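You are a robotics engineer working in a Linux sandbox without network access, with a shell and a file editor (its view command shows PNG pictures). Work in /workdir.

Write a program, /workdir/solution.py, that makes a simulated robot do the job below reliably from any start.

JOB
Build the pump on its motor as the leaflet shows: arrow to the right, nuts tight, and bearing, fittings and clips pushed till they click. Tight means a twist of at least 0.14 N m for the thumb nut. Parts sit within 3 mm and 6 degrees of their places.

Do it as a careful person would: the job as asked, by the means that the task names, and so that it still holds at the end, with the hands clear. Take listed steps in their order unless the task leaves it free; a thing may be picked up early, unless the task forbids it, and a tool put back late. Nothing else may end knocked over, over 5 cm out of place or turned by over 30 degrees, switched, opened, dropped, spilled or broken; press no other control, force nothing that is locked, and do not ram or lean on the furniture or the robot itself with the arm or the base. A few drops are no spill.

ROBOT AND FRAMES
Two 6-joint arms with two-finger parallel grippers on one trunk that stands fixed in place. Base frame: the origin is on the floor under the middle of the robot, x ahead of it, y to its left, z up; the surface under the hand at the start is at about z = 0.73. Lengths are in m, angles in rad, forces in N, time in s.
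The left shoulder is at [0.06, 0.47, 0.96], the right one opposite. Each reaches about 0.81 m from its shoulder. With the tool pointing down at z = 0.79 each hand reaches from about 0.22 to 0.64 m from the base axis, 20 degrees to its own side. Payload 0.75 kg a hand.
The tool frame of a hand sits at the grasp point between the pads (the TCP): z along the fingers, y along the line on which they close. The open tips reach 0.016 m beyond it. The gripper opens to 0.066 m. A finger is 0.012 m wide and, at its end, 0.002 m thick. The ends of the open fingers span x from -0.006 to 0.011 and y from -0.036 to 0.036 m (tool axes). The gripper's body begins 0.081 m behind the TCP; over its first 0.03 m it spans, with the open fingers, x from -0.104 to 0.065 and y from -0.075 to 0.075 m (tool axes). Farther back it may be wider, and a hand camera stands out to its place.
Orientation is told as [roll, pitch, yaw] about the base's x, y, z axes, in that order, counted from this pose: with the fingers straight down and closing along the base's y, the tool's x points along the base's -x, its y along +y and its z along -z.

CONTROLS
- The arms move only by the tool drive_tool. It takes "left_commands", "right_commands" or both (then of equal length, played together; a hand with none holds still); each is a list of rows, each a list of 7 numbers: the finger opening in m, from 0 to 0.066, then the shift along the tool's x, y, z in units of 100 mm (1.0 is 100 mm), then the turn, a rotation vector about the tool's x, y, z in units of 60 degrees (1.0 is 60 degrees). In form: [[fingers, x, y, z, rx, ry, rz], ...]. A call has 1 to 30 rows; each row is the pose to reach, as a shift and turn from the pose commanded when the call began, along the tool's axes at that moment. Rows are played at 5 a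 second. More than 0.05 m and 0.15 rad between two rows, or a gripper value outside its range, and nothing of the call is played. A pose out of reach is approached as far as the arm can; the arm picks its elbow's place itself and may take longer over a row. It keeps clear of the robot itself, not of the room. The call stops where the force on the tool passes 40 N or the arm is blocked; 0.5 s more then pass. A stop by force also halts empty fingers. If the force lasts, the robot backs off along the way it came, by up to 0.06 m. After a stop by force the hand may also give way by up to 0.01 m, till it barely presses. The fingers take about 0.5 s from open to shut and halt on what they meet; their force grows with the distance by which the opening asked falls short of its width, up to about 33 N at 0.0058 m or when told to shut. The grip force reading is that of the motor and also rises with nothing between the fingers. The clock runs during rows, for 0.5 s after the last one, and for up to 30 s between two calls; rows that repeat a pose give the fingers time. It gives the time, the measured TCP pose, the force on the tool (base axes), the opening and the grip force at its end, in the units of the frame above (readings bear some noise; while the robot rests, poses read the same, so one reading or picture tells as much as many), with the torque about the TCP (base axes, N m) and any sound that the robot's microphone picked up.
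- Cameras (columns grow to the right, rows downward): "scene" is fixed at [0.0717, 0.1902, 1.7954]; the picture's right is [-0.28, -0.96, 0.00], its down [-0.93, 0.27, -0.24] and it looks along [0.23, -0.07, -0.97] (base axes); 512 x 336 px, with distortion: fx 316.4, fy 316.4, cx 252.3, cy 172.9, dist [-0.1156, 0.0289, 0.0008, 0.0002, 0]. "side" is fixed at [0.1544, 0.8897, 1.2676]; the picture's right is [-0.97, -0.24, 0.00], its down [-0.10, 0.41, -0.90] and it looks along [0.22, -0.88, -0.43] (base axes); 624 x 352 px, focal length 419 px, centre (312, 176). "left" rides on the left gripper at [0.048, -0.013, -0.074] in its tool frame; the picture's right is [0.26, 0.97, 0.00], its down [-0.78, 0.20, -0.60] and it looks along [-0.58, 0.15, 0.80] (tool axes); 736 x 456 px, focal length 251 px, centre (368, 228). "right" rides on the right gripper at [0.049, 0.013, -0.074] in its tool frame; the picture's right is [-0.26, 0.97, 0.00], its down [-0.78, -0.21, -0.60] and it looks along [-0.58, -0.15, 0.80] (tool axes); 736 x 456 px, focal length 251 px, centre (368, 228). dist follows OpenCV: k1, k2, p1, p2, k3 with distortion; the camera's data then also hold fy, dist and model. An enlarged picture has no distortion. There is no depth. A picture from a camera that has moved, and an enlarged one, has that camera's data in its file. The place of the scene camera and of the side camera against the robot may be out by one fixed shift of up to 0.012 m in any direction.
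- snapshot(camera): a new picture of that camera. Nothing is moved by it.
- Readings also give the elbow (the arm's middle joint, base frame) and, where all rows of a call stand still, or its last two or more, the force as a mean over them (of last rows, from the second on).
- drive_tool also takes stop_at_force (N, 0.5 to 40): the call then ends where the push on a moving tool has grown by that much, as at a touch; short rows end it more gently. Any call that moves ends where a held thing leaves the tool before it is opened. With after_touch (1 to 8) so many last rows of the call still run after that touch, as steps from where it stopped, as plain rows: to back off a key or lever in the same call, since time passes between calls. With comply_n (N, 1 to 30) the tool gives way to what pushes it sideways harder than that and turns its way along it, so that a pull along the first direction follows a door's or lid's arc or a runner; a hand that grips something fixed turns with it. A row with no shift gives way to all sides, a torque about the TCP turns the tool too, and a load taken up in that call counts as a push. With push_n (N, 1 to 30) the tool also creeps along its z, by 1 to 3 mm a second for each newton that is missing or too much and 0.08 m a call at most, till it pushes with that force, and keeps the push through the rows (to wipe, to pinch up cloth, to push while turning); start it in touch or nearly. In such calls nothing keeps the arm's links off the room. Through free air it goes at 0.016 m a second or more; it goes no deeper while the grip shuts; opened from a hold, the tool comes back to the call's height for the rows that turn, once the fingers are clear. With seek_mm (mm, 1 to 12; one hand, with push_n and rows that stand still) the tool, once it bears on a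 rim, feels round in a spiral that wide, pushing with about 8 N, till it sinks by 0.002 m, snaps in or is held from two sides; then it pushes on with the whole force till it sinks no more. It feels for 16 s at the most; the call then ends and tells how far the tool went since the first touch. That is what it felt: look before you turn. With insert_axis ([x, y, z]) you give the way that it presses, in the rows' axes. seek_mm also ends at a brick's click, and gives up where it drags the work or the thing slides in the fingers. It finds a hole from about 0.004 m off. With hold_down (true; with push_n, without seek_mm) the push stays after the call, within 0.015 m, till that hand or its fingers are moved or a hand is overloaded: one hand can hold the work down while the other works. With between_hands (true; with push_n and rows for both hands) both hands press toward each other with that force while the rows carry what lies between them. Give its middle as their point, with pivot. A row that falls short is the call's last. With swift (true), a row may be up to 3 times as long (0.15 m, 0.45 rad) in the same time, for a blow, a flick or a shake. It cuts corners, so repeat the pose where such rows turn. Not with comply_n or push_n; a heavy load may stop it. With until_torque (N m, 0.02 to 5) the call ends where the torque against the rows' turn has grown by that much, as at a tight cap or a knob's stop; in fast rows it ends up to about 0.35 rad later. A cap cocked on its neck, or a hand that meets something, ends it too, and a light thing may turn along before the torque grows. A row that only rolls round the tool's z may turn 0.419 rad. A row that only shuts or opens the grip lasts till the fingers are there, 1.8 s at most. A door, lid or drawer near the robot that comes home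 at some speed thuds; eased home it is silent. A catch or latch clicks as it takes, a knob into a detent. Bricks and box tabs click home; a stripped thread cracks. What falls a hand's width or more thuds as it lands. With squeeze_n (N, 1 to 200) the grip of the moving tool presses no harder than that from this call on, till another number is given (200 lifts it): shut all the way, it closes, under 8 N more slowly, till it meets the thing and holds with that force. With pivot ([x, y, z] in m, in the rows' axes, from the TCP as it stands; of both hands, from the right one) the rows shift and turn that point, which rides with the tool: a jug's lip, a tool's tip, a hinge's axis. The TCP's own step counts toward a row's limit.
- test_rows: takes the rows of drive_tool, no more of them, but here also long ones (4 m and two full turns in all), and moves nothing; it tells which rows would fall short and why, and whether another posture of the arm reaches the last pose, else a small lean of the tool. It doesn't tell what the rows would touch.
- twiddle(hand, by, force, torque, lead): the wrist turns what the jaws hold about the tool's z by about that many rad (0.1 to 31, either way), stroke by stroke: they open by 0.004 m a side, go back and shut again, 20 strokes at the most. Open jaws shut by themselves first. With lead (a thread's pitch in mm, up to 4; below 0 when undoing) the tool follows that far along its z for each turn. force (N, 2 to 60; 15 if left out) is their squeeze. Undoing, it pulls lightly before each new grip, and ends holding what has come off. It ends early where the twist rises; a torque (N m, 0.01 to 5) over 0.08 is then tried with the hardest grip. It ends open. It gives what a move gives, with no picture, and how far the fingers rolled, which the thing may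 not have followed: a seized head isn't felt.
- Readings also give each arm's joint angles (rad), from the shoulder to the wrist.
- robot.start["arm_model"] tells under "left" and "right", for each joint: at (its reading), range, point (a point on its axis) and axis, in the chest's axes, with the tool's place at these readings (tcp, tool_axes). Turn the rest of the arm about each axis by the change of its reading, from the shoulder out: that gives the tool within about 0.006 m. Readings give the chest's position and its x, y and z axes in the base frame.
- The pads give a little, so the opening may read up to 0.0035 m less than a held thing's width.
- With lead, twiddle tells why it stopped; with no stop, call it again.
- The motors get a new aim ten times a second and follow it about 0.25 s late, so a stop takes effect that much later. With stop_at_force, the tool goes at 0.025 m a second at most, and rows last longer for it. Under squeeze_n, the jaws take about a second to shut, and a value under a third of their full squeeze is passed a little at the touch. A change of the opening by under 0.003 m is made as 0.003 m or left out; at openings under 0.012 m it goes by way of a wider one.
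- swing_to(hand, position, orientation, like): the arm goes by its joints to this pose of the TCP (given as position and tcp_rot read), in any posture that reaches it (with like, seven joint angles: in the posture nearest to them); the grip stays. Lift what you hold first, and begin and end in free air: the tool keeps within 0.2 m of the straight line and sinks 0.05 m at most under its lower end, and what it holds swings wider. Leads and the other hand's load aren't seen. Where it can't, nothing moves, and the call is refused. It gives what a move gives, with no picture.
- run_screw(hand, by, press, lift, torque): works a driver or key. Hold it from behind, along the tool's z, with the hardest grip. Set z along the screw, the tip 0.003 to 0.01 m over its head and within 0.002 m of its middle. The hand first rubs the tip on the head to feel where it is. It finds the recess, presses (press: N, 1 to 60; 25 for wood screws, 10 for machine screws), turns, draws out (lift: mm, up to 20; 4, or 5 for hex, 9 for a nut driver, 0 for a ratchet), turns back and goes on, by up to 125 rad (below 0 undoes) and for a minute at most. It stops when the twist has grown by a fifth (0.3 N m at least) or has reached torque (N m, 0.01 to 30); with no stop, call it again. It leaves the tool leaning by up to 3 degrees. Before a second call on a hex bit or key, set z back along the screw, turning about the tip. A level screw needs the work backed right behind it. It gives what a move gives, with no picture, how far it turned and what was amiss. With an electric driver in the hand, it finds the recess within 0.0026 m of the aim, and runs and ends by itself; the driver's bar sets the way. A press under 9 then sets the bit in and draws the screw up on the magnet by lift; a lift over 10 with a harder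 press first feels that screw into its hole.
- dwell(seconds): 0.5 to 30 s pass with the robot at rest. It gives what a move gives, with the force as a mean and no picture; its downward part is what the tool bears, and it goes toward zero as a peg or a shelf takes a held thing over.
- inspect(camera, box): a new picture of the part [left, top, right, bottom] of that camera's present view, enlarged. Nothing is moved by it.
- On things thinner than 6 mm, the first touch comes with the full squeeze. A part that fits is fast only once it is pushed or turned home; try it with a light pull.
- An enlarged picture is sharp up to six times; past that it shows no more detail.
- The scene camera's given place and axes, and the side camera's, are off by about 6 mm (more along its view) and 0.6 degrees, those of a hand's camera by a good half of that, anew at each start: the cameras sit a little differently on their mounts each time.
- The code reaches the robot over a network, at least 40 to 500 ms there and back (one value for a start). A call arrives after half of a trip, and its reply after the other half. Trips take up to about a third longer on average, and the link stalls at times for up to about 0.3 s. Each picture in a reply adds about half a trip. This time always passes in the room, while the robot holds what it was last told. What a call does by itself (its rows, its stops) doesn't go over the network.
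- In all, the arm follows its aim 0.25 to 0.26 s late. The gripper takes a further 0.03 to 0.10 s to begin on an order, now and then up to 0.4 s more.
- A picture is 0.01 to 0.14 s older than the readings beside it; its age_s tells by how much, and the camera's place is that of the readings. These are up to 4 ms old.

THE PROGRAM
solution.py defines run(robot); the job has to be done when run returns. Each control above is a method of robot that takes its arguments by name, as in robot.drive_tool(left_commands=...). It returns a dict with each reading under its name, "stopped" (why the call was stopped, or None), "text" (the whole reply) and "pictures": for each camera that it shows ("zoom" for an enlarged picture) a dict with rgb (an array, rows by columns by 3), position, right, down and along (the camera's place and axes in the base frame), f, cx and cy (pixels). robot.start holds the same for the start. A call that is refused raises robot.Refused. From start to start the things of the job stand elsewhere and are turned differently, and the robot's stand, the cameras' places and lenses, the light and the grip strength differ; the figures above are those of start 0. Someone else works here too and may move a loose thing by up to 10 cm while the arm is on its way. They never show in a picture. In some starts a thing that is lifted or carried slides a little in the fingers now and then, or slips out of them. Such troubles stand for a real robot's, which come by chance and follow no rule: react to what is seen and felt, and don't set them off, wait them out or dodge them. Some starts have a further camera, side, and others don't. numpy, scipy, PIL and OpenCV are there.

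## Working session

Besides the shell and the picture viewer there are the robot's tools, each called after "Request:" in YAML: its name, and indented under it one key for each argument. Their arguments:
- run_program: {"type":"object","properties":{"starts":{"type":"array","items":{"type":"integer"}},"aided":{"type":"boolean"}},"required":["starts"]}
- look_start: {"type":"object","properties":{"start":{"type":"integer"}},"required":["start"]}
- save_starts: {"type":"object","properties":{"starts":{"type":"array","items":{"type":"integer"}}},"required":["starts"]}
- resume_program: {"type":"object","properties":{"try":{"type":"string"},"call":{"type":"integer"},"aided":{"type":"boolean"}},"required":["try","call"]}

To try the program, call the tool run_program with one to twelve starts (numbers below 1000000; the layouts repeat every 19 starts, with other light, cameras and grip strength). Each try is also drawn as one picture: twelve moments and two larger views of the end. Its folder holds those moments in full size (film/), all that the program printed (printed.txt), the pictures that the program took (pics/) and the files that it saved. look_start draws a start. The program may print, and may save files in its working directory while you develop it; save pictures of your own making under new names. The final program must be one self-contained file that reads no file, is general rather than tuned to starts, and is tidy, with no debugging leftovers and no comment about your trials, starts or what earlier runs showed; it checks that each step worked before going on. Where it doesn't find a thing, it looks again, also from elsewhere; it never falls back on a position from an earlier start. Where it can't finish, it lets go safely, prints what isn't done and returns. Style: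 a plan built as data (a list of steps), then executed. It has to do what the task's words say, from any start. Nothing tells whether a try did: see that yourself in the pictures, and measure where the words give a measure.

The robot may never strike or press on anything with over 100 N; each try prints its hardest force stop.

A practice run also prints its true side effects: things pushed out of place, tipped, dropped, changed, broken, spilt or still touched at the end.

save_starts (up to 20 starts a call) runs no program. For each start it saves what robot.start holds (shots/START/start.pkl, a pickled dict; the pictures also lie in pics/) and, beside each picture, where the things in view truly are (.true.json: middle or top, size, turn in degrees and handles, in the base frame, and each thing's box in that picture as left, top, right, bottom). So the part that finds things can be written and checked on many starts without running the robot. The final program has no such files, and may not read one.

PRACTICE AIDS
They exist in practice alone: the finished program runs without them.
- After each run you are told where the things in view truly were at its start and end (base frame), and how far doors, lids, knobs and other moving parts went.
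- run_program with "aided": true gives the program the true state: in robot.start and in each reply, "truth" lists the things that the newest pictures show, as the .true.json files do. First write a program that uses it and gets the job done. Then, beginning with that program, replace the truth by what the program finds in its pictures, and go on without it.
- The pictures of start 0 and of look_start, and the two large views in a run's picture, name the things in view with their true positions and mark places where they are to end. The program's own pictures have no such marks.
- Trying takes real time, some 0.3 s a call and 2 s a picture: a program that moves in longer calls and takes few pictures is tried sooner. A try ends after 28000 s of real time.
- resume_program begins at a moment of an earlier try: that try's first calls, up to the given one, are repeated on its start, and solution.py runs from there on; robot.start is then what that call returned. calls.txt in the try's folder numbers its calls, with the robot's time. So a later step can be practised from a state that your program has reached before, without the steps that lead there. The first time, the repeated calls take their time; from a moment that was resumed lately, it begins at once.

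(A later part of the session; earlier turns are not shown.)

```bash
cd /workdir && cat src/f_kin.py src/f_parts.py src/g_arm.py
```

```text
# ---------------------------------------------------------------- arm geometry

JOINTS = [0, 1, 3, 4, 5, 6]
FINGERS_DOWN = np.diag([-1.0, 1.0, -1.0])


class Linkage:
    """Waist, shoulder, elbow and a spherical wrist, from the robot's own account of them."""

    def __init__(self, model, chest):
        self.zero, self.limits, points, axes = (np.array(model[key], float)[JOINTS]
                                                for key in ("at", "range", "point", "axis"))
        self.points, self.axes = points + chest, unit(axes)
        tool_axes = Rotation.from_matrix(np.transpose(model["tool_axes"])).as_matrix()
        self.tool = frame(tool_axes, np.add(model["tcp"], chest))
        straight_wrist = self.zero * (1, 1, 1, 0, 0, 0)
        self.tool, self.points, self.axes = self.forward(straight_wrist)
        self.zero = straight_wrist
        self.shoulder = self.points[1]
        self.upper, self.fore = self.points[2] - self.shoulder, self.points[4] - self.points[2]
        self.length = norm(self.upper) + norm(self.fore)
        self.wrist_in_tool = apply(inv(self.tool), self.points[4])

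    def forward(self, angles):
        """The tool's pose, and a point and the direction of each joint's axis."""
        chain, points, axes = np.eye(4), [], []
        for point, axis, angle in zip(self.points, self.axes, angles - self.zero):
            points.append(apply(chain, point))
            axes.append(chain[:3, :3] @ axis)
            spin = rot(axis * angle)
            chain = chain @ frame(spin, point - spin @ point)
        return chain @ self.tool, np.array(points), np.array(axes)

    def jacobian(self, angles):
        tool, points, axes = self.forward(angles)
        return np.hstack([np.cross(axes, tool[:3, 3] - points), axes]).T

    def slack(self, poses):
        """How much farther the wrist could go from the shoulder."""
        wrist = poses[..., :3, :3] @ self.wrist_in_tool + poses[..., :3, 3]
        return self.length - np.linalg.norm(wrist - self.shoulder, axis=-1)

    def solve(self, poses):
        """Joint angles for each pose, with the elbow up; not a number where it is out of reach."""
        def about(axis, a, b):
            return np.arctan2(np.cross(a, b) @ axis, (a * b).sum(axis=-1) - (a @ axis) * (b @ axis))

        def spin(axis, angle):
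            cross, angle = cross_matrix(axis), np.asarray(angle)[..., None, None]
            return np.eye(3) + np.sin(angle) * cross + (1 - np.cos(angle)) * (cross @ cross)
        reach = poses[..., :3, :3] @ self.wrist_in_tool + poses[..., :3, 3] - self.shoulder
        cosine = ((reach ** 2).sum(axis=-1) - self.upper @ self.upper - self.fore @ self.fore) / (
            2 * norm(self.upper) * norm(self.fore))
        waist_axis, pitch_axis, elbow_axis, roll_axis, bend_axis, spin_axis = self.axes
        elbow = np.arccos(np.where(np.abs(cosine) < 1, cosine, np.nan)) - about(elbow_axis, self.upper, self.fore)
        waist = about(waist_axis, self.upper + self.fore, reach)
        pitch = about(pitch_axis, self.upper + spin(elbow_axis, elbow) @ self.fore,
                      (spin(waist_axis, -waist) @ reach[..., None])[..., 0])
        arm = spin(waist_axis, waist) @ spin(pitch_axis, pitch) @ spin(elbow_axis, elbow)
        basis = np.column_stack([roll_axis, bend_axis, np.cross(roll_axis, bend_axis)])
        rest = basis.T @ np.swapaxes(arm, -1, -2) @ poses[..., :3, :3] @ self.tool[:3, :3].T @ basis
        wrist = (np.arctan2(rest[..., 1, 0], -rest[..., 2, 0]), np.arccos(np.clip(rest[..., 0, 0], -1, 1)),
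                 np.arctan2(rest[..., 0, 1], rest[..., 0, 2]) * np.sign(spin_axis @ roll_axis))
        return self.zero + np.stack([waist, pitch, elbow, *wrist], axis=-1)
# ---------------------------------------------------------------- kinds of things

ROUND = 24


def spins(count):
    return np.array([turn(2 * np.pi * k / count * Z) for k in range(count)])


class Kind:
    """A model with its tints against the wood, its symmetry about z and the sides that it may lie on.
    Pinches and pushes are (point of the fingertips, heading of the closing line, opening, cost)."""

    def __init__(self, name, shape, tints, folds, downs, pinches=(), pushes=(), mass=0.01, squash=None):
        self.name, self.shape, self.tints, self.folds = name, shape, np.reshape(tints, (-1, 2)), folds
        self.mass, self.squash = mass, squash
        self.vertices, self.cloud = shape.vertices(), shape.cloud(0.003)
        self.middle = (self.vertices.min(axis=0) + self.vertices.max(axis=0)) / 2
        self.radius = np.linalg.norm(self.vertices - self.middle, axis=1).max()
        self.rests = [self.rest(down) for down in downs]
        self.grasps = [Grasp(*pinch, lean, flip) for pinch in pinches
                       for lean in np.arange(-180, 180, 7.5) * DEG for flip in range(1 + folds % 2)]
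        self.pushes = [Grasp(*push[:3], push[3] + 3 * lean ** 2, lean, 0, TIP + np.sign(lean) * 0.005 * X)
                       for push in pushes for lean in np.arange(-60, 61, 7.5) * DEG]

    def rest(self, down):
        """The pose on a level surface through the origin, with that side down and the middle over it."""
        pose = frame(align(down, -Z))
        return moved(pose, -np.append(apply(pose, self.middle)[:2], apply(pose, self.vertices)[:, 2].min()))

    def yaws(self, rest):
        """The distinct ways to turn the resting thing about the vertical."""
        count = 24 // self.folds if abs(rest[2, 2]) > 0.9 else 24
        return spins(24)[:count]

    def settled(self, pose, ground):
        """The resting pose nearest to this one, on a surface of that height."""
        rest = max(self.rests, key=lambda rest: self.likeness(rest, pose))
        twin = max(spins(self.folds), key=lambda twin: (rest @ twin)[2, :3] @ pose[2, :3])
        level = frame(align(pose[:3, :3] @ (rest @ twin)[2, :3], Z) @ pose[:3, :3])
        return moved(level, np.append((apply(pose, self.middle) - apply(level, self.middle))[:2], ground + rest[2, 3]))

    def twin(self, pose, like):
        """The pose, turned within the kind's symmetry to be as near as can be to another."""
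        relative = pose[:3, :3].T @ like[:3, :3]
        angle = np.arctan2(relative[1, 0] - relative[0, 1], relative[0, 0] + relative[1, 1])
        pitch = 2 * np.pi / self.folds
        return pose @ turn((angle if self.folds == ROUND else round(angle / pitch) * pitch) * Z)

    def likeness(self, rest, pose):
        return ((rest @ spins(self.folds))[:, 2, :3] @ pose[2, :3]).max()

    def resembles(self, tint):
        return any(norm(tint - own) < 0.2 + 0.35 * norm(own) for own in self.tints)

    def area(self, rest):
        return ConvexHull(apply(rest, self.vertices)[:, :2]).volume


class Grasp:
    """A way to hold a part: its pose in the tool's frame."""

    def __init__(self, point, bearing, width, cost, lean, flip, tip=TIP):
        axes = rot((bearing - 90 + 180 * flip) * DEG * Z) @ rot(-lean * Y) @ FINGERS_DOWN
        self.pose = inv(frame(axes, np.multiply(point, MM) - axes @ tip))
        self.width, self.cost, self.lean, self.tip = width * MM, cost, lean, tip


class Thing:
    """A thing and its pose: in the base frame on the table, in the motor's frame on the pump, and in the
    tool's frame, with its width between the fingers, in a hand."""

    def __init__(self, kind, pose, width=None):
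        self.kind, self.pose, self.width, self.cost = kind, pose, width, 0

    def middle(self):
        return apply(self.pose, self.kind.middle)


GREY, BRASS = (-0.16, 0.23), (0.08, -0.42)
BEARING = Kind("bearing", bearing_shape(), [(0.03, 0.06), (0.15, -0.12)], ROUND, [-Z],
               [(5 * Z, 0, 29, 0), (7 * Z, 0, 29, 0.2)], [(17 * Z, 0, 12, 0)], mass=0.04)
HOUSING = Kind("bearing housing", plate_shape(0, 22, [(17.2, [(0, 0)])]), GREY, 4, [-Z], [(9 * Z, 0, 58, 0)], mass=0.08)
DIAPHRAGM = Kind("diaphragm", plate_shape(8, 11, [(6.56, BORES), (8.63, BORES)]).drum(10, 0, 10, 8), (0.17, -0.34),
                 4, [-Z], [(6 * Z, 0, 58, 0)], squash=0.0015)
VALVE_PLATE = Kind("valve plate", plate_shape(0, 12, [(6.38, BORES)]), GREY, 4, [-Z],
                   [(4.5 * Z, 0, 58, 0), (6.5 * Z, 0, 58, 0.2)], mass=0.04)
CARTRIDGE = Kind("cartridge", cartridge_shape(), (0.45, 0.05), ROUND, [-Z, X], [(12 * Z, 0, 12, 0)])
COVER = Kind("cover", cover_shape(), GREY, 1, [-Z],
             [(14 * Z, 90, 58, 0), ((0, 17, 20), 0, 58, 3), ((0, -17, 20), 0, 58, 3)], mass=0.08)
NUT = Kind("thumb nut", nut_shape(), BRASS, ROUND, [-Z], [(7.5 * Z, 0, 20, 0)], mass=0.02)
FITTING = Kind("fitting", fitting_shape(), GREY, 6, [X], [(24 * Z, 0, 24, 0)], [(33 * Z, 0, 17, 0)])
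CLIP = Kind("clip", clip_shape(), (-0.64, 0.77), 2, [Y, -Z], [(27 * Z, 0, 28, 0), (26 * Z, 90, 13, 0.3)],
            [(37 * Z, 90, 6, 0), (37 * Z, 0, 4, 0.3)])
HOLDER = Kind("holder", holder_shape(), (-0.33, 0.42), 4, [-Z])
KINDS = (BEARING, HOUSING, DIAPHRAGM, VALVE_PLATE, CARTRIDGE, COVER, NUT, FITTING, CLIP, HOLDER)
# ---------------------------------------------------------------- moving an arm

FRICTION_BAND = np.array([4.5, 2.0, 7.0, 2.5, 3.0, 6.5]) * 1e-3
REST_SCATTER = np.array([1.5, 2.0, 2.0, 3.0, 3.0, 3.0]) * 1e-3
STIFFNESS = np.array([70.0, 255.0, 200.0, 10.0, 55.0, 10.0])
ROW_SHIFT, ROW_TURN = 0.045, 0.135


class Friction:
    """A Kalman filter over what keeps the joints short of their aims: the offset of the commanded pose,
    a drifting rest, each joint's friction, the shoulder's friction under load, and weights that sag."""

    COMMAND, DRIFT, BAND, LOAD = slice(0, 6), slice(6, 12), slice(12, 19), 22

    def __init__(self, linkage, joints):
        self.linkage = linkage
        self.state = np.concatenate([np.zeros(12), FRICTION_BAND, [0.31, 0.7, 0.72, 0.05, 0]])
        self.cov = np.diag([*[0] * 6, *REST_SCATTER, *0.2 * FRICTION_BAND, 0.05, 0.2, 0.2, 0.06, 0]) ** 2
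        self.bounds = np.outer((0.4, 1.7), self.state[self.BAND])
        self.lose_command(joints)

    def reset(self, index, value, deviation):
        self.state[index], self.cov[index], self.cov[:, index] = value, 0, 0
        index = np.arange(len(self.state))[index]
        self.cov[index, index] = np.square(deviation)

    def lose_command(self, joints):
        self.anchor = self.linkage.forward(joints)[0][:3, 3]
        self.reset(self.COMMAND, 0, [0.006] * 3 + [0.015] * 3)

    def bear(self, mass):
        self.reset(self.LOAD, mass, 0.5 * mass)

    def rows(self, joints, way):
        tool, points, axes = self.linkage.forward(joints)
        weights = 9.81 * np.array([(np.cross(place - points, Z) * axes).sum(axis=1) * (np.arange(6) < last)
                                   for place, last in ((points[2], 2), (points[4], 3), (tool[:3, 3], 6))]).T
        weights /= STIFFNESS[:, None]
        lever = np.eye(6)
        lever[:3, 3:] = -cross_matrix(tool[:3, 3] - self.anchor)
        command = np.linalg.pinv(self.linkage.jacobian(joints), 0.005) @ lever
        loaded = way * np.eye(6)[1] * abs(weights[1] @ (0.8, 1.0, 0.5 + self.state[self.LOAD]))
        return np.column_stack([-command, np.eye(6), np.eye(6) * way, loaded, weights, weights[:, 2]])

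    def offset(self, joints, way=0):
        return self.rows(joints, way) @ self.state

    def learn(self, joints, miss, travel, way, distance):
        """Takes in a rest: `travel` is how far each joint has gone since it last turned round."""
        self.cov[self.DRIFT, self.DRIFT] += np.diag(REST_SCATTER * min(0.2 + 2 * distance, 1)) ** 2
        sliding = (np.abs(way) == 1) & (travel * way > 0.002)
        rows = self.rows(joints, np.where(np.abs(travel) > 0.002, np.sign(travel), way))
        doubt = rows @ self.cov @ rows.T + np.diag(REST_SCATTER ** 2 * np.where(sliding, 1, 4))
        miss = miss - rows @ self.state
        gain = self.cov @ rows.T @ np.linalg.inv(doubt)
        self.state += gain @ miss
        self.cov -= gain @ rows @ self.cov
        self.state[self.BAND] = np.clip(self.state[self.BAND], *self.bounds)


class Errors:
    """A Kalman filter over what the readings miss: each arm's joint offsets, play and tool mount, and
    the motor's pose."""

    PLAY = np.array([2.5, 1.5, 1.5, 2.0, 2.0, 2.0]) * 1e-3
    MOTOR = slice(36, 42)

    def __init__(self):
        arm = [0.015, 0.007, 0.007, 0.06, 0.06, 0.06, *self.PLAY, *[0.001] * 3, *[0.005] * 3]
        self.cov = np.diag(arm + arm + [0.1, 0.1, 0.001, 0.002, 0.002, 0.04]) ** 2
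        self.state, self.motor_guess = np.zeros(42), shift(0.45, 0, MOTOR_FOOT)

    def block(self, side, k):
        first = 18 * HANDS.index(side) + 6 * k
        return slice(first, first + 6)

    def joints(self, side):
        return self.state[self.block(side, 0)] + self.state[self.block(side, 1)]

    def mount(self, side):
        return moved(np.eye(4), self.state[self.block(side, 2)])

    def motor(self):
        return moved(self.motor_guess, self.state[self.MOTOR])

    def loosen(self, side, travel):
        """After a move the play seen before it says less."""
        play, kept = self.block(side, 1), 0.9 * np.exp(-np.abs(travel) / 0.06)
        self.state[play] *= kept
        self.cov[play] *= kept[:, None]
        self.cov[:, play] *= kept
        self.cov[play, play] += np.diag((1 - kept ** 2) * self.PLAY ** 2)

    def slope(self, arm, point, on_motor):
        """How each error would seem to move a thing at that point, as the arm's camera sees it."""
        tool, slope, lever = arm.tool(), np.zeros((6, 42)), np.eye(6)
        lever[:3, 3:] = -cross_matrix(point - tool[:3, 3])
        slope[:, self.block(arm.side, 0)] = slope[:, self.block(arm.side, 1)] = arm.linkage.jacobian(arm.posture())
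        slope[:, self.block(arm.side, 2)] = np.kron(np.eye(2), tool[:3, :3])
        slope = -lever @ slope
        if on_motor:
            slope[:, self.MOTOR] = np.eye(6)
            slope[:3, 39:] = -cross_matrix(point - self.motor()[:3, 3])
        return slope

    def update(self, slope, prior_cov, step, cov):
        """Takes in a fit that moved by `step` from its prior and left the covariance `cov`."""
        gain = self.cov @ slope.T @ np.linalg.inv(prior_cov)
        change = gain @ step
        self.state += change
        self.cov += np.diag((0.04 * change) ** 2) - gain @ (prior_cov - cov) @ gain.T


class Arm:
    """One arm, driven by its joints. `errors` holds what sight has shown to be wrong in its readings."""

    def __init__(self, robot, side, errors):
        self.robot, self.side, self.errors = robot, side, errors
        self.linkage = Linkage(robot.start["arm_model"][side], robot.start["chest position"])
        self.outward, self.clicks, self.jaws = np.sign(self.linkage.shoulder[1]), 0, WIDEST
        self.read(robot.start)
        self.friction = Friction(self.linkage, self.joints)
        self.aim = self.joints + self.friction.offset(self.joints)
        self.picture = View(robot.start["pictures"][side])
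        self.camera = inv(self.linkage.forward(self.joints)[0]) @ self.picture.pose
        self.held = None

    def read(self, reply):
        def get(name):
            return reply[f"{self.side}_{name}"]
        self.joints, self.opening = np.array(get("joint angles"))[JOINTS], get("opening")
        self.force = np.array(reply.get(f"{self.side}_mean force") or get("wrist_force"))
        self.torque, self.reply = np.array(get("torque")), reply
        self.clicks += "snap" in str(reply.get("heard"))

    def posture(self):
        return self.joints + self.errors.joints(self.side)

    def tool_at(self, posture):
        return self.linkage.forward(posture)[0] @ self.errors.mount(self.side)

    def tool(self):
        return self.tool_at(self.posture())

    def posture_for(self, tool):
        return self.linkage.solve(tool @ inv(self.errors.mount(self.side)))

    def send(self, aims, jaws=None, **options):
        """Plays the joint aims, one a row; tells why the robot stopped, if it did."""
        jaws = np.broadcast_to(self.jaws if jaws is None else jaws, len(aims))
        before = self.joints
        for first in range(0, len(aims), 30):
            origin = inv(self.linkage.forward(self.aim)[0])
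            steps = [origin @ self.linkage.forward(aim)[0] for aim in aims[first:first + 30]]
            rows = [[float(v) for v in (width, *step[:3, 3] * 10, *rotvec(step) / (60 * DEG))]
                    for width, step in zip(jaws[first:], steps)]
            self.read(self.robot.drive_tool(**{f"{self.side}_commands": rows}, **options))
            self.aim, self.jaws = aims[first + len(rows) - 1], rows[-1][0]
            if self.reply["stopped"]:
                self.lose_aim()
                break
        self.errors.loosen(self.side, self.joints - before)
        return self.reply["stopped"]

    def lose_aim(self):
        """After a stop the robot aims at about where the arm is."""
        self.friction.lose_command(self.joints)
        self.aim = self.joints + self.friction.offset(self.joints)

    def spaced(self, aims):
        """The aims, with rows put between those that lie too far apart."""
        rows = [self.aim]
        for aim in aims:
            start, count = rows[-1], 0
            while True:
                count += 1
                part = [start + (aim - start) * k / count for k in range(count + 1)]
                poses = [self.linkage.forward(q)[0] for q in part]
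                steps = [gap(b, a) for a, b in zip(poses, poses[1:])]
                if all(norm(s[:3]) < ROW_SHIFT and norm(s[3:]) < ROW_TURN for s in steps):
                    break
            rows += part[1:]
        return rows[1:]

    def follow(self, postures, free=True, settle=3, **options):
        """Goes through the postures, each joint led by its friction, and comes to rest at the last."""
        before, shown = self.joints, self.errors.joints(self.side)
        goals = np.array(postures) - shown
        aims, way, turned = [], np.zeros(6), before
        for step, goal in zip(np.diff([before, *goals], axis=0), goals):
            turned = np.where(way * step < 0, goal - step, turned)
            way = np.clip(np.where(way * step < 0, 0, way) + step / 0.001, -1, 1)
            aims.append(goal + self.friction.offset(goal, way))
        rows = self.spaced(aims + aims[-1:] * settle + [goals[-1] + self.friction.offset(goals[-1])])
        stopped = self.send(rows, **options)
        trace_move(self, goals[-1], before, way)
        if free and not stopped:
            self.friction.learn(self.joints, aims[-1] - self.joints, self.joints - turned, way,
                                norm(self.joints - before))
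        return stopped

    def line(self, start, end, pace):
        """Postures on the straight way between two tool poses, `pace` metres apart."""
        step = gap(end, start)
        count = int(np.ceil(max(norm(step[:3]), 0.2 * norm(step[3:]), 1e-9) / pace))
        postures = self.posture_for(np.array([blend(start, end, (k + 1) / count) for k in range(count)]))
        if np.isnan(postures).any():
            raise Setback("out of reach")
        return postures

    def glide(self, tool, pace=0.008, **options):
        return self.follow(self.line(self.tool(), tool, pace), **options)

    def press(self, force, point, tool=None, shares=(0.4, 0.7, 1, 1, 1), **options):
        """Leans on a point with that force: each joint aims beyond its place by what the force bends it back."""
        posture = self.posture() if tool is None else self.posture_for(tool)
        if np.isnan(posture).any():
            raise Setback("out of reach")
        moment = np.cross(point - self.tool_at(posture)[:3, 3], force)
        bend = self.linkage.jacobian(posture).T @ np.append(force, moment) / STIFFNESS
        rest = posture - self.errors.joints(self.side)
        aims = [rest + share * bend + self.friction.offset(rest, np.clip(share * bend / 0.003, -1, 1))
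                for share in shares]
        return self.send(self.spaced(aims), **options)

    def ease(self):
        """Takes any push off the hand, where it stands."""
        rest = self.joints + self.friction.offset(self.joints)
        if np.abs(rest - self.aim).max() > 0.008:
            self.send(self.spaced([(rest + self.aim) / 2, rest, rest]))

    def grip(self, width, **options):
        return self.send([self.aim] * 3, np.clip(width, 0, WIDEST), **options)

    def look(self, points=None, margin=0.01, most=5.0):
        """A picture of the hand's camera, enlarged round the points; its pose is in the tool's frame."""
        if points is None:
            return View(self.robot.snapshot(camera=self.side)["pictures"][self.side], self.camera)
        pixels, depth = self.picture.placed(self.tool() @ self.camera).project(points)
        size = self.picture.size
        pad = (margin * self.picture.f / depth)[:, None]
        low, high = np.clip((pixels - pad).min(axis=0), 0, size), np.clip((pixels + pad).max(axis=0), 0, size)
        half = size / 2 * np.clip(((high - low) / size).max(), 1 / most, 1)
        middle = np.clip((low + high) / 2, half, size - half)
        window = [int(round(v)) for v in (*(middle - half), *(middle + half))]
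        return View(self.robot.inspect(camera=self.side, box=window)["pictures"]["zoom"], self.camera)
```

```bash
cd /workdir && cat src/h_sight.py src/i_bench.py
```

```text
# ---------------------------------------------------------------- seeing

PARKED = {"left": (0.28, 0.47, 1.06), "right": (0.28, -0.47, 1.06)}
GOOD_FIT = 0.38


def leaning(yaw, lean):
    """The tool's axes when its camera's side, lowered by `lean`, faces away from the direction `yaw`."""
    return rot(yaw * Z) @ rot(-lean * Y) @ FINGERS_DOWN


def tilts(angle):
    return [np.zeros(3), *(s * angle * axis for axis in (X, Y, Z) for s in (-1, 1))]


class Eyes:
    """Fits the models to the hand cameras' pictures and keeps the arms' errors up to date."""

    def __init__(self, errors):
        self.errors, self.built = errors, {}
        self.rebuild()

    def rebuild(self):
        """Makes the pump's model anew from the motor and the parts that are on it."""
        self.pump = Shape().add(MOTOR)
        for part in self.built.values():
            self.pump.add(part.kind.shape, part.pose)
        self.pump_cloud = np.vstack([MOTOR_CLOUD, *(apply(p.pose, p.kind.cloud) for p in self.built.values())])

    def blockers(self, arm, with_held=True):
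        shape = fingers(arm.opening)
        if arm.held and with_held:
            shape.add(arm.held.kind.shape, arm.held.pose)
        return Shape().add(shape, arm.tool(), edges=False)

    def find_fingers(self, arm):
        """Sets the camera's place against the fingers from a picture of them."""
        for width in (0.044, 0.036, 0.052):
            arm.grip(width)
            arm.grip(width)
            view = arm.look(apply(arm.tool(), [TIP - 0.012 * Z + s * width / 2 * Y for s in (-1, 1)]), 0.012)
            cov = spread((0.003, 0.003, 0.006), 0.4 * DEG, view.pose, -view.pose[:3, 3])
            guesses = [moved(np.eye(4), depth * view.pose[:3, 2]) for depth in (0, -0.005, 0.005, -0.01, 0.01)]
            fit = locate(fingers(arm.opening), [view], guesses, cov, 0.008, tries=6, prior=np.eye(4))
            note("fingers", fit)
            if fit.support > 0.45:
                arm.camera = inv(fit.pose) @ arm.camera
                return
        raise Setback(f"the {arm.side} camera doesn't show its fingers")

    def sight(self, arm, view, shape, prior, own_cov=None, guesses=None, reach=None, blockers=None):
        """The fit of a model near its prior pose. Without a covariance of its own it stands on the motor."""
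        tool = arm.tool()
        view = view.placed(tool @ view.pose)
        slope = self.errors.slope(arm, prior[:3, 3], own_cov is None)
        cov = slope @ self.errors.cov @ slope.T + spread(0.0003, 0.1 * DEG) + (0 if own_cov is None else own_cov)
        blockers = blockers or self.blockers(arm)
        reach = reach or 3 * np.sqrt(np.trace(cov[:3, :3]) / 3) + 0.001
        fit = locate(shape, [view], guesses or [prior], cov, reach, blockers, prior=prior)
        fit.good = fit.support > GOOD_FIT and fit.surprise < 6
        if fit.good:
            self.errors.update(slope, cov, gap(fit.pose, prior), fit.cov)
            fit.seen = arm.tool() @ inv(tool) @ fit.pose
        note("sight", fit)
        return fit

    def see_pump(self, arm, view=None, rough=False, blockers=None):
        motor = self.errors.motor()
        view = view or arm.look(apply(motor, self.pump.vertices()), 0.04 if rough else 0.008)
        guesses = [moved(motor, (0, 0, 0, *tilt)) for tilt in tilts(4 * DEG)] if rough else None
        return self.sight(arm, view, self.pump, motor, None, guesses, 0.05 if rough else None, blockers)

    def pump_top(self, arm, kind, pose):
        """A picture of a part, whose pose is in the motor's frame, and of the pump beside it."""
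        level = min(apply(pose, kind.vertices)[:, 2].min(), STUD_TOP - 0.012)
        plate = [(*np.multiply(c, MM), level + z) for c in corners(29) for z in (-0.012, 0.005)]
        return arm.look(apply(self.errors.motor(), np.vstack([plate, apply(pose, kind.vertices)])), 0.003)

    def see_on_pump(self, arm, kind, pose, way):
        """Where a part that isn't listed yet lies in the motor's frame, if it is seen near that pose."""
        view = self.pump_top(arm, kind, pose)
        self.see_pump(arm, view, blockers=self.blockers(arm).add(kind.shape, self.errors.motor() @ pose))
        motor = self.errors.motor()
        cov = spread((0.001, 0.001, 0.003), 2 * DEG, motor[:3, :3] @ align(Z, way))
        fit = self.sight(arm, view, kind.shape, motor @ pose, cov, blockers=self.blockers(arm).add(self.pump, motor))
        return kind.twin(inv(self.errors.motor()) @ fit.seen, pose) if fit.good else None

    def see_load(self, arm, view=None):
        """Finds how the held part sits in the fingers."""
        held = arm.held
        if arm.opening < 0.6 * held.width:
            raise Setback(f"the {held.kind.name} isn't in the fingers")
        view = view or arm.look(apply(arm.tool() @ held.pose, held.kind.vertices), 0.006)
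        for looseness, swings in ((1, [0]), (3, [0, -12, 12, -25, 25, -40, 40])):
            guesses = [shift(*TIP) @ turn(swing * DEG * Y) @ shift(*-TIP) @ held.pose for swing in swings]
            cov = spread(looseness * np.array([0.001, 0.0005, 0.001]), looseness * DEG * np.array([1.2, 3.0, 1.2]),
                         lever=held.pose[:3, 3] - TIP)
            fit = locate(held.kind.shape, [view], guesses, cov, 0.003 * looseness, fingers(arm.opening))
            note("load", fit)
            if fit.support > GOOD_FIT:
                held.pose = fit.pose
                return fit
        raise Setback(f"the {held.kind.name} can't be made out in the fingers")

    def spot_motor(self, arm):
        """Searches a wide picture for the motor; tells where it seems to stand, or None."""
        view = arm.look()
        view = view.placed(arm.tool() @ view.pose)
        guesses = [shift(x, y, MOTOR_FOOT) for x in (0.35, 0.43, 0.51, 0.59) for y in np.arange(-0.32, 0.33, 0.08)]
        guesses = [g for g in guesses if view.holds(view.project(g[:3, 3] + 0.05 * Z)[0], 30)]
        cov = spread((0.06, 0.06, 0.02), 4 * DEG)
        fit = locate(MOTOR, [view], guesses, cov, 0.05, self.blockers(arm), tries=8, cell=2, reaches=(8, 5, 3))
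        note("spot", fit)
        return fit.pose if fit.support > GOOD_FIT else None
# ---------------------------------------------------------------- what is on the table

CELL = 0.0015
PALM_MARGIN = 0.005
GRID = np.stack(np.meshgrid(np.arange(0.15, 0.82, CELL), np.arange(-0.72, 0.72, CELL), [TABLE + 0.008],
                            indexing="ij"), axis=-1)[:, :, 0]


class Tints:
    """A wide picture's brightness and tint, each against that of the wooden table."""

    def __init__(self, view, blockers):
        self.view, self.blockers = view, blockers
        logs = np.log(cv2.GaussianBlur(view.rgb.astype(np.float32), (0, 0), 0.8) + 6)
        self.image = logs @ np.array([[0, 1, 0], [1, -1, 0], [0, -1, 1]], np.float32).T
        pixels, depth = view.project(GRID[::8, ::8].reshape(-1, 3))
        table = sample(self.image, pixels[None])[0][view.holds(pixels) & (depth > 0.05)]
        table = table[table[:, 0] > np.quantile(table[:, 0], 0.9) - 0.9]
        warmth = table[:, 1] - table[:, 2]
        self.wood = np.median(table[warmth > np.quantile(warmth, 0.85) - 0.15], axis=0)
        self.image -= self.wood

    def at(self, points):
        """The tints at the points (rows by columns), how unlike wood they are, and which are in the picture."""
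        pixels, depth = self.view.project(points)
        tints = sample(self.image, pixels)
        return tints, np.hypot(tints[..., 1] / 0.1, tints[..., 2] / 0.15), self.view.holds(pixels) & (depth > 0.05)

    def hidden(self, points, blockers=None, grown=0.003):
        return (blockers or self.blockers).hides(points, self.view.pose[:3, 3], grown)


class Bench:
    """The loose things and the obstacles, as they were last seen."""

    def __init__(self, eyes):
        self.eyes, self.things = eyes, []
        self.furnish(Shape())

    def furnish(self, leaflet):
        self.furniture = Shape().add(BASE_PLATE).add(leaflet)
        self.furniture_cloud = self.furniture.cloud(0.012)

    def fixed(self):
        return Shape().add(self.eyes.pump, self.eyes.errors.motor(), edges=False).add(self.furniture)

    def obstacles(self, without=None):
        """Points on the pump and on the loose things."""
        return np.vstack([apply(self.eyes.errors.motor(), self.eyes.pump_cloud),
                          *(apply(t.pose, t.kind.cloud) for t in self.things if t is not without)])

    def clearance(self, arm, tool, opening, obstacles, load=None):
        """How far the hand, its load and the forearm stay from everything, less a margin for bulky things."""
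        grip = fingers(opening)
        if load:
            grip.add(load.kind.shape, load.pose, edges=False)
        local, bulky = apply(inv(tool), obstacles), apply(inv(tool), self.furniture_cloud)
        local = np.vstack([local[np.abs(local + 0.1 * Z).max(axis=1) < 0.2], bulky[np.abs(bulky).max(axis=1) < 0.26]])
        tips, palm = apply(tool, grip.vertices()), apply(tool, PALM.vertices())
        wrist = apply(tool, arm.linkage.wrist_in_tool)
        along, offsets = unit(arm.linkage.shoulder - wrist), obstacles[::3] - wrist
        offsets -= np.maximum(offsets @ along, 0)[:, None] * along
        return min(grip.clearance(local[np.abs(local).max(axis=1) < 0.11]), PALM.clearance(local) - PALM_MARGIN,
                   tips[:, 2].min() - TABLE + 0.003, palm[:, 2].min() - TABLE - PALM_MARGIN,
                   self.furniture.clearance(np.vstack([tips, palm])) - PALM_MARGIN,
                   np.linalg.norm(offsets, axis=1).min() - 0.045)

    def ground(self, point):
        """The height of what a thing at that place rests on."""
        if np.all(np.abs(apply(inv(self.eyes.errors.motor()), point)[:2]) < (0.055, 0.062)):
            return MOTOR_FOOT + 0.008
        holders = [t for t in self.things if t.kind is HOLDER and norm((t.middle() - point)[:2]) > 0.015]
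        return TABLE + 0.006 * any(np.abs(apply(inv(t.pose), point)[:2]).max() < 0.052 for t in holders)

    def see(self, arm, thing, doubt=0.004):
        """Looks closely at a loose thing and corrects its pose."""
        kind = thing.kind
        view = arm.look(apply(thing.pose, kind.vertices), 0.004 + 2 * doubt)
        prior = kind.settled(thing.pose, self.ground(thing.middle()))
        blockers = self.eyes.blockers(arm).add(self.fixed())
        for height, tilt in ((0.0005, 0.3 * DEG), (0.005, 8 * DEG)):
            cov = spread((doubt, doubt, height), (tilt, tilt, 5 * DEG), lever=prior[:3, 3] - thing.middle())
            fit = self.eyes.sight(arm, view, kind.shape, prior, cov, blockers=blockers)
            if fit.good:
                thing.pose = fit.seen
                return self.enter(thing)
        self.things = [other for other in self.things if other is not thing]
        raise Setback(f"the {kind.name} isn't where it was")

    def glance(self, arm):
        view = arm.look()
        return Tints(view.placed(arm.tool() @ view.pose), self.eyes.blockers(arm).add(self.fixed()))

    def find_leaflet(self, glances):
        """Places the leaflet where the pictures show paper inside its lower edges and none outside."""
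        def rim(inset):
            half = LEAFLET_HALF - inset
            return np.array([y * Y + inset * LEAFLET_SLOPE for y in np.linspace(-half, half, 16)]
                            + [s * half * Y + d * LEAFLET_SLOPE for s in (-1, 1) for d in np.linspace(0.01, 0.12, 8)])
        centre, step = np.array([*self.eyes.errors.motor()[:2, 3] + (0.21, 0), 0]), np.array([0.012, 0.02, 4 * DEG])
        papers, signs = [], np.repeat([1, -1], 32)
        for glance in glances:
            rows, columns = np.mgrid[:glance.view.size[1]:2, :glance.view.size[0]:2]
            rays = glance.view.rays(np.column_stack([columns.ravel(), rows.ravel()]))
            hidden = glance.hidden(glance.view.pose[:3, 3] + 0.3 * unit(rays)).reshape(rows.shape)
            tints = glance.image[::2, ::2]
            paper = np.clip(1.5 - np.linalg.norm(tints[..., 1:] - GREY, axis=2) / 0.12, -1, 1)
            papers.append((np.minimum(paper, np.clip(3 * tints[..., 0] + 1, -1, 1)) * ~hidden).astype(np.float32))
        for span, inset in ((9, 0.009), (5, 0.003)):
            points = np.vstack([rim(inset), rim(-inset)])
            places = centre + step * np.array(list(itertools.product(range(-span, span + 1), repeat=3)))
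            poses = [frame(rot(yaw * Z), (x, y, TABLE)) for x, y, yaw in places]
            world, scores = np.array([apply(pose, points) for pose in poses]), 0
            for glance, paper in zip(glances, papers):
                pixels, depth = glance.view.project(world)
                scores += (sample(paper, pixels / 2) * (glance.view.holds(pixels) & (depth > 0.05))) @ signs
            centre, step = places[np.argmax(scores)], step / 4
        log("leaflet", centre * (1000, 1000, 57.3), scores.max())
        self.furnish(Shape().add(LEAFLET, poses[np.argmax(scores)]))

    def scan(self, arm, glance=None, around=None, radius=0.45):
        """Strikes out the things that are gone from a wide picture, and takes in the new ones."""
        glance = glance or self.glance(arm)
        blockers = self.eyes.blockers(arm).add(self.fixed())
        for thing in list(self.things):
            points = apply(thing.pose, thing.kind.cloud)[::3]
            _, odd, shown = (values[0] for values in glance.at(points[None]))
            shown &= ~glance.hidden(points, blockers)
            if shown.mean() > 0.7 and (odd[shown] > 0.45).mean() < 0.3:
                log("gone", thing.kind.name, thing.middle() * 1000)
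                self.things.remove(thing)
        around = glance.view.pose[:3, 3] if around is None else around
        tints, odd, shown = glance.at(GRID)
        marked = shown & (odd > 0.62) & (np.linalg.norm(GRID[..., :2] - around[:2], axis=2) < radius + 0.1)
        known = Shape().add(self.furniture)
        for thing in self.things:
            known.add(thing.kind.shape, thing.pose, edges=False)
        marked[marked] = ~glance.hidden(GRID[marked], blockers)
        marked[marked] = ~glance.hidden(GRID[marked], known, 0.007)
        marked = cv2.morphologyEx(marked.astype(np.uint8), cv2.MORPH_CLOSE, np.ones((3, 3)))
        marked = cv2.morphologyEx(marked, cv2.MORPH_OPEN, np.ones((3, 3)))
        keep_scan(glance, marked)
        count, labels, stats, _ = cv2.connectedComponentsWithStats(marked)
        for k in np.argsort(-stats[:, 4]):
            if k and stats[k, 4] * CELL ** 2 > 60e-6 and stats[k, 2:4].max() * CELL < 0.17:
                blob = labels == k
                place = GRID[blob].mean(axis=0)
                covered = any(norm((t.middle() - place)[:2]) < 0.6 * t.kind.radius for t in self.things
                              if t.kind is not HOLDER)
                if norm((place - around)[:2]) < radius and not covered:
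                    tint = np.average(tints[blob][:, 1:], axis=0, weights=np.minimum(odd[blob], 3) ** 2)
                    self.identify(arm, place, ConvexHull(GRID[blob][:, :2]).volume, tint)

    def identify(self, arm, place, area, tint):
        """Fits the kinds of like tint and size to an enlarged picture of a patch, and lists the best."""
        options = [(kind, rest) for kind in KINDS for rest in kind.rests
                   if kind.resembles(tint) and 0.3 < area / kind.area(rest) < 3.5]
        log("patch", place * 1000, round(area * 1e6), tint, [k.name for k, _ in options])
        if not options:
            return
        view = arm.look(place[None], 2 * max(kind.radius for kind, _ in options))
        view = view.placed(arm.tool() @ view.pose)
        blockers, fits = self.eyes.blockers(arm).add(self.fixed()), []
        for kind, rest in options:
            guesses = [shift(*place[:2], self.ground(place)) @ yaw @ rest for yaw in kind.yaws(rest)]
            cov = spread((0.015, 0.015, 0.004), (1.5 * DEG, 1.5 * DEG, 15 * DEG))
            fit = locate(kind.shape, [view], guesses, cov, 0.006 + 0.4 * kind.radius, blockers, reaches=(12, 6, 3))
            whole = Trace(kind.shape, fit.pose, view, border=-400)
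            fit.kind, fit.merit = kind, fit.merit * min(1, 0.25 + fit.count / max(len(whole.points), 1))
            fits.append(fit)
        best = max(fits, key=lambda fit: fit.merit)
        log("    ", [(f.kind.name, round(f.merit, 2)) for f in fits])
        note(best.kind.name.replace(" ", "_"), best)
        if best.merit > 0.42:
            self.enter(Thing(best.kind, best.pose))

    def enter(self, thing):
        """Lists a thing in place of whatever was thought to lie just there."""
        def overlaps(other):
            apart = norm((other.middle() - thing.middle())[:2])
            stacked = (other.kind is HOLDER) != (thing.kind is HOLDER)
            return other is thing or apart < 0.5 * (other.kind.radius + thing.kind.radius) and not stacked
        self.things = [other for other in self.things if not overlaps(other)] + [thing]
```

```bash
cd /workdir && cat src/j_route.py src/k_work.py
```

```text
# ---------------------------------------------------------------- choosing grasps and ways

RELAY_COST = 2.0
RELAY_SPOTS = [(0.29, 0.0), (0.25, 0.1), (0.25, -0.1), (0.36, 0.28), (0.36, -0.28)]


def penalty(value, good, bad):
    """Nothing from `good` on, one at `bad`, and endless beyond it."""
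    share = np.maximum((good - value) / (good - bad), 0)
    return np.where(share <= 1, share ** 2, np.inf)


def discomfort(arm, tools):
    """How ill each tool pose suits the arm; endless where it can't take it."""
    angles, limits = arm.posture_for(tools), arm.linkage.limits
    room = (np.minimum(angles - limits[:, 0], limits[:, 1] - angles) * (1, 4, 4, 1, 1.5, 1)).min(axis=-1)
    return (2 * penalty(arm.linkage.slack(tools), 0.04, 0.005) + penalty(room, 0.45, 0.12)
            + penalty(angles[..., 4], 0.6, 0.25) + np.nan_to_num(0.2 * angles[..., 3] ** 2 + 0.02 * angles[..., 5] ** 2))


def cheapest(costs):
    return tuple(int(k) for k in np.unravel_index(costs.argmin(), costs.shape))


def raised(pose, height):
    return shift(z=height) @ pose


def within_reach(arm, tool):
    """The pose, drawn level toward the shoulder if the arm needs that."""
    for _ in range(60):
        if arm.linkage.slack(tool) > 0.015:
            break
        tool = moved(tool, unit((arm.linkage.shoulder - tool[:3, 3]) * (1, 1, 0)) * 0.01)
    return tool


class Place:
    """Placements of a part, each with its symmetric twins, and what every arm's grasps cost at them."""

    def __init__(self, bench, arms, kind, poses, lift, play, things=None, grasps=None):
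        self.bench, self.arms, self.grasps, self.play, self.things = bench, arms, grasps or kind.grasps, play, things
        self.poses, self.clouds = np.array(poses)[:, None] @ spins(kind.folds), {}
        self.tools = self.poses[None] @ np.array([inv(grasp.pose) for grasp in self.grasps])[:, None, None]
        usable = self.tools[..., 2, 2] < 0.05
        tools = self.tools[usable]
        widths = np.broadcast_to(np.array([g.width + play for g in self.grasps])[:, None, None], usable.shape)[usable]
        lowest = (tools[:, 2, 3] - TABLE + (tools[:, 2, :3] @ PALM.vertices().T).min(axis=1) - PALM_MARGIN,
                  tools[:, 2, 3] - TABLE + (tools[:, 2, :3] @ fingers(0).vertices().T).min(axis=1)
                  - widths / 2 * np.abs(tools[:, 2, 1]))
        cost = (penalty(lowest[0], 0.02, 0.002) + penalty(lowest[1], 0.003, 0.001)
                + (np.arctan2(-tools[:, 2, 0], -tools[:, 2, 2]) - 0.35) ** 2 + tools[:, 2, 1] ** 2)
        usable[usable], tools, cost = np.isfinite(cost), tools[np.isfinite(cost)], cost[np.isfinite(cost)]
        self.cost = np.full((len(arms), *usable.shape), np.inf)
        for costs, arm in zip(self.cost, arms):
            costs[usable] = cost + np.maximum(discomfort(arm, tools), 0.5 * discomfort(arm, shift(*lift) @ tools))
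        self.best, self.checked = self.cost.min(axis=3), set()

    def twin(self, stance):
        return int(self.cost[stance].argmin())

    def confirm(self, stance):
        """Adds the cost of nearby obstacles to the best twin of (arm, grasp, placement); true if that was known."""
        (a, g, m), s = stance, self.twin(stance)
        if (*stance, s) in self.checked:
            return True
        without = self.things[m] if self.things else None
        if without not in self.clouds:
            self.clouds[without] = self.bench.obstacles(without)
        width = self.grasps[g].width
        room = min(self.bench.clearance(self.arms[a], self.tools[g, m, s], opening, self.clouds[without])
                   for opening in {min(width + self.play, WIDEST), width - 0.002 * (self.play > 0)})
        self.cost[a, g, m, s] += 2 * penalty(room, 0.005, 0.0003)
        self.best[stance] = self.cost[stance].min()
        self.checked.add((*stance, s))
        return False

    def choice(self):
        """The arm, the grasp and the part's pose at the cheapest stance of all."""
        while np.isfinite(self.best.min()):
            stance = cheapest(self.best + np.array([grasp.cost for grasp in self.grasps])[:, None])
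            if self.confirm(stance):
                return self.arms[stance[0]], self.grasps[stance[1]], self.poses[stance[2], self.twin(stance)]
        raise Setback("no hand can get at the place")


class Leg:
    """One carry: which arm takes which thing by which grasp, and where it sets it down."""

    def __init__(self, source, start, target, end, cost):
        self.arm, self.grasp = source.arms[start[0]], source.grasps[start[1]]
        self.thing, self.cost, self.target = source.things[start[2]], cost, target
        self.pick = source.tools[(*start[1:], source.twin(start))]
        self.pose = target.poses[end[2], target.twin(end)]


def first_leg(source, seat, relays=None):
    """The first carry of the cheapest way from the source to the seat, with up to two rests on the table."""
    grip = np.array([grasp.cost for grasp in source.grasps])[:, None]
    while True:
        onward = [seat.best + grip]
        for _ in range(2 if relays else 0):
            resting = (relays.best + onward[-1].min(axis=2, keepdims=True)).min(axis=(0, 1)) + RELAY_COST
            onward.append(relays.best + resting + grip)
        totals = [source.best + costs.min(axis=2, keepdims=True) for costs in onward]
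        rests = int(np.argmin([total.min() for total in totals]))
        if not np.isfinite(totals[rests].min()):
            return None
        stances = [(source, cheapest(totals[rests]))]
        for left in range(rests, -1, -1):
            a, g, _ = stances[-1][1]
            m = int(onward[left][a, g].argmin())
            stances.append((relays if left else seat, (a, g, m)))
            if left:
                stances.append((relays, (*cheapest(relays.best[..., m] + onward[left - 1].min(axis=2)), m)))
        if all([place.confirm(stance) for place, stance in stances]):
            return Leg(*stances[0], *stances[1], totals[rests].min())


def relay_poses(bench, kind):
    """Resting poses on free spots of the table."""
    spots = GRID[54:300:7, 220:-220:7, :2].reshape(-1, 2)
    room = cKDTree(bench.obstacles()[:, :2]).query(spots)[0] - kind.radius
    costs = [np.linalg.norm(spots - wanted, axis=1) + 0.2 * penalty(room, 0.05, 0.008) for wanted in RELAY_SPOTS]
    return [shift(*spots[cost.argmin()], TABLE) @ yaw @ rest
            for cost in costs for rest in kind.rests for yaw in kind.yaws(rest)]


def travel(bench, arm, goal):
    """Takes the hand to the pose, over whatever is in the way."""
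    start, obstacles = arm.tool(), bench.obstacles()
    hand = fingers(arm.opening).add(PALM)
    if arm.held:
        hand.add(arm.held.kind.shape, arm.held.pose)

    def room(tool):
        return bench.clearance(arm, tool, arm.opening, obstacles, arm.held)

    def over(tool, level):
        return within_reach(arm, raised(tool, level - apply(tool, hand.vertices())[:, 2].min()))
    needed = min(0.015, 0.7 * room(start), 0.7 * room(goal))
    ways = []
    for level in (0, 0.79, 0.85, 0.925, 1.0, 1.06):
        ends = [over(t, level) if apply(t, hand.vertices())[:, 2].min() < level else t for t in (start, goal)]
        try:
            up, down = arm.line(start, ends[0], 0.025), arm.line(goal, ends[1], 0.025)[::-1]
        except Setback:
            continue
        across = np.linspace(up[-1], down[0], 2 + int(np.abs(down[0] - up[-1]).max() / 0.05))
        least = min(room(arm.tool_at(posture)) for posture in [*up, *across[1:-1], *down])
        ways.append((least, [*up, up[-1], down[0], *down, arm.posture_for(goal)]))
        if least >= needed:
            break
    least, way = max(ways, key=lambda way: way[0], default=(-1, None))
    if least < min(needed, 0.002) - 0.002 or np.isnan(way).any():
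        raise Setback(f"no free way for the {arm.side} arm")
    if arm.follow(way):
        raise Setback(f"the {arm.side} arm was stopped on its way")
# ---------------------------------------------------------------- looking round, picking up and putting down

PICK_PLAY, RELEASE_PLAY = 0.010, 0.005
HOVER = 0.06
MOTOR_LOOKS = [(0, 0.45, 0.3), (0.6, 0.4, 0.24), (-0.6, 0.4, 0.24), (0, 0.75, 0.23), (1.2, 0.2, 0.24), (0, 0.45, 0.22)]
TABLE_LOOKS = [(0.42, 0.1, 0.3), (0.3, 0.12, 0), (0.3, 0.42, 0), (0.42, 0.42, 0.3)]


class Workshop:
    """The two arms, their eyes and the table, with the moves that all steps share."""

    def __init__(self, robot):
        self.robot, self.errors = robot, Errors()
        self.arms = [Arm(robot, side, self.errors) for side in HANDS]
        self.eyes = Eyes(self.errors)
        self.bench = Bench(self.eyes)
        self.chance = np.random.default_rng(0)

    def parked(self, arm):
        return norm(arm.tool()[:3, 3] - PARKED[arm.side]) < 0.04

    def park(self, arm):
        if not self.parked(arm):
            travel(self.bench, arm, frame(FINGERS_DOWN, PARKED[arm.side]))

    def go(self, arm, tool):
        self.park(self.arms[arm is self.arms[0]])
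        travel(self.bench, arm, within_reach(arm, tool))

    def look_at(self, arm, point, yaw=0.0, lean=0.45, distance=0.22):
        """Brings the hand's camera to bear on the point, turned by `yaw` from the way the shoulder sees it."""
        axes = leaning(heading(point - arm.linkage.shoulder) + yaw * arm.outward, lean)
        ray = axes @ arm.camera[:3, :3] @ unit([0, -0.42, 1])
        self.go(arm, frame(axes, point - ray * distance - axes @ arm.camera[:3, 3]))

    def calibrate(self):
        """Finds the fingers, the motor and the leaflet, and with them the errors of both arms."""
        for arm in self.arms:
            self.park(arm)
            self.eyes.find_fingers(arm)
            arm.grip(WIDEST)
        for arm, y in itertools.product(self.arms, (0.05, 0.16, -0.04)):
            self.go(arm, frame(FINGERS_DOWN, (0.37, y * arm.outward, 1.06)))
            found = self.eyes.spot_motor(arm)
            if found is not None:
                break
        else:
            raise Setback("the motor can't be found")
        self.errors.motor_guess = shift(*found[:2, 3], MOTOR_FOOT)
        glances = []
        for arm in self.arms:
            good = 0
            for look in MOTOR_LOOKS * 2:
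                if good < len(MOTOR_LOOKS):
                    self.look_at(arm, apply(self.errors.motor(), 0.08 * Z), *look)
                    good += self.eyes.see_pump(arm, rough=good < 2).good
            if good < 3:
                raise Setback(f"the {arm.side} camera can't make out the motor")
            for y in (-0.05, 0.15):
                self.go(arm, frame(leaning(-0.26 * arm.outward, 0.7), (0.44, found[1, 3] + y * arm.outward, 1.04)))
                glances.append(self.bench.glance(arm))
        self.bench.find_leaflet(glances)

    def survey(self, wanted=None):
        """Looks over the table, from other places each time, or just till it finds a thing of the wanted kind."""
        for arm in sorted(self.arms, key=lambda arm: abs(arm.tool()[1, 3])):
            for x, y, lean in TABLE_LOOKS:
                stray = self.chance.uniform(-1, 1, 3) * (0.06, 0.1, 0.5) * (wanted is not None)
                self.go(arm, frame(leaning(stray[2] - 0.26 * arm.outward, lean),
                                   (x + stray[0], y * arm.outward + stray[1], 1.04)))
                self.bench.scan(arm)
                if any(thing.kind is wanted for thing in self.bench.things):
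                    return

    def choose(self, kind, seats, lift):
        """The next carry for a part of this kind on its way to one of the seats."""
        for _ in range(3):
            things = [thing for thing in self.bench.things if thing.kind is kind]
            if things:
                break
            self.survey(kind)
        else:
            raise Setback(f"no {kind.name} can be found")
        poses = [kind.settled(thing.pose, self.bench.ground(thing.middle())) for thing in things]
        source = Place(self.bench, self.arms, kind, poses, HOVER * Z, PICK_PLAY, things)
        seat = Place(self.bench, self.arms, kind, seats, lift, RELEASE_PLAY)
        leg = first_leg(source, seat)
        if leg is None or leg.cost > RELAY_COST:
            relays = Place(self.bench, self.arms, kind, relay_poses(self.bench, kind), HOVER * Z, PICK_PLAY)
            leg = first_leg(source, seat, relays)
        if leg is None:
            raise Setback(f"there is no way to take the {kind.name}")
        leg.final = leg.target is seat
        log("LEG", kind.name, leg.arm.side, round(leg.grasp.lean / DEG), leg.final, round(leg.cost, 2),
            leg.thing.middle() * 1000, leg.pose[:3, 3] * 1000)
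        return leg

    def pick(self, leg):
        arm, thing, kind = leg.arm, leg.thing, leg.thing.kind
        arm.grip(leg.grasp.width + PICK_PLAY)
        self.go(arm, raised(leg.pick, HOVER))
        self.bench.scan(arm, around=thing.middle(), radius=0.15)
        if thing not in self.bench.things:
            raise Setback(f"the {kind.name} has been moved")
        hold = inv(kind.settled(thing.pose, self.bench.ground(thing.middle()))) @ leg.pick
        self.bench.see(arm, thing)
        if self.bench.clearance(arm, thing.pose @ hold, arm.opening, self.bench.obstacles(thing)) < -0.002:
            raise Setback(f"something is in the way of the {kind.name}")
        for height in (0.025, 0, 0, 0):
            arm.glide(raised(thing.pose @ hold, height))
            self.bench.see(arm, thing, 0.002)
            miss = apply(inv(arm.tool()) @ thing.pose @ hold, TIP) - TIP
            log("   miss", miss * 1000)
            if np.all(np.abs(miss) < (0.0015, 0.002, 0.0012)):
                break
        if np.any(np.abs(miss) > 0.004):
            raise Setback(f"the fingers don't get round the {kind.name}")
        pose = kind.twin(inv(arm.tool()) @ thing.pose, leg.grasp.pose)
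        arm.grip(leg.grasp.width - kind.squash if kind.squash else 0)
        log("   grip", arm.opening, arm.reply[arm.side + "_finger_force"])
        self.bench.things.remove(thing)
        arm.held = Thing(kind, shift(y=-miss[1]) @ pose, leg.grasp.width)
        arm.friction.bear(kind.mass)
        arm.glide(raised(arm.tool(), 0.04))
        self.eyes.see_load(arm)
        log("   held", gap(arm.held.pose, pose) * KK, gap(arm.held.pose, leg.grasp.pose) * KK)

    def let_go(self, arm, play=RELEASE_PLAY):
        arm.grip(arm.held.width + play)
        held, arm.held = arm.held, None
        arm.friction.bear(0)
        return Thing(held.kind, arm.tool() @ held.pose)

    def put_down(self, arm, pose):
        self.go(arm, raised(pose @ inv(arm.held.pose), 0.03))
        self.eyes.see_load(arm)
        arm.glide(raised(pose @ inv(arm.held.pose), -0.0005), 0.005, free=False)
        self.bench.enter(self.let_go(arm, PICK_PLAY))
        arm.glide(raised(arm.tool(), HOVER))

    def fetch(self, kind, seats, lift):
        """Gets a part into a hand in a grasp that suits a seat; gives that hand."""
        for _ in range(4):
            leg = self.choose(kind, seats, lift)
            self.pick(leg)
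            if leg.final:
                return leg.arm
            self.put_down(leg.arm, leg.pose)
        raise Setback(f"the {kind.name} doesn't come to hand the right way")
```

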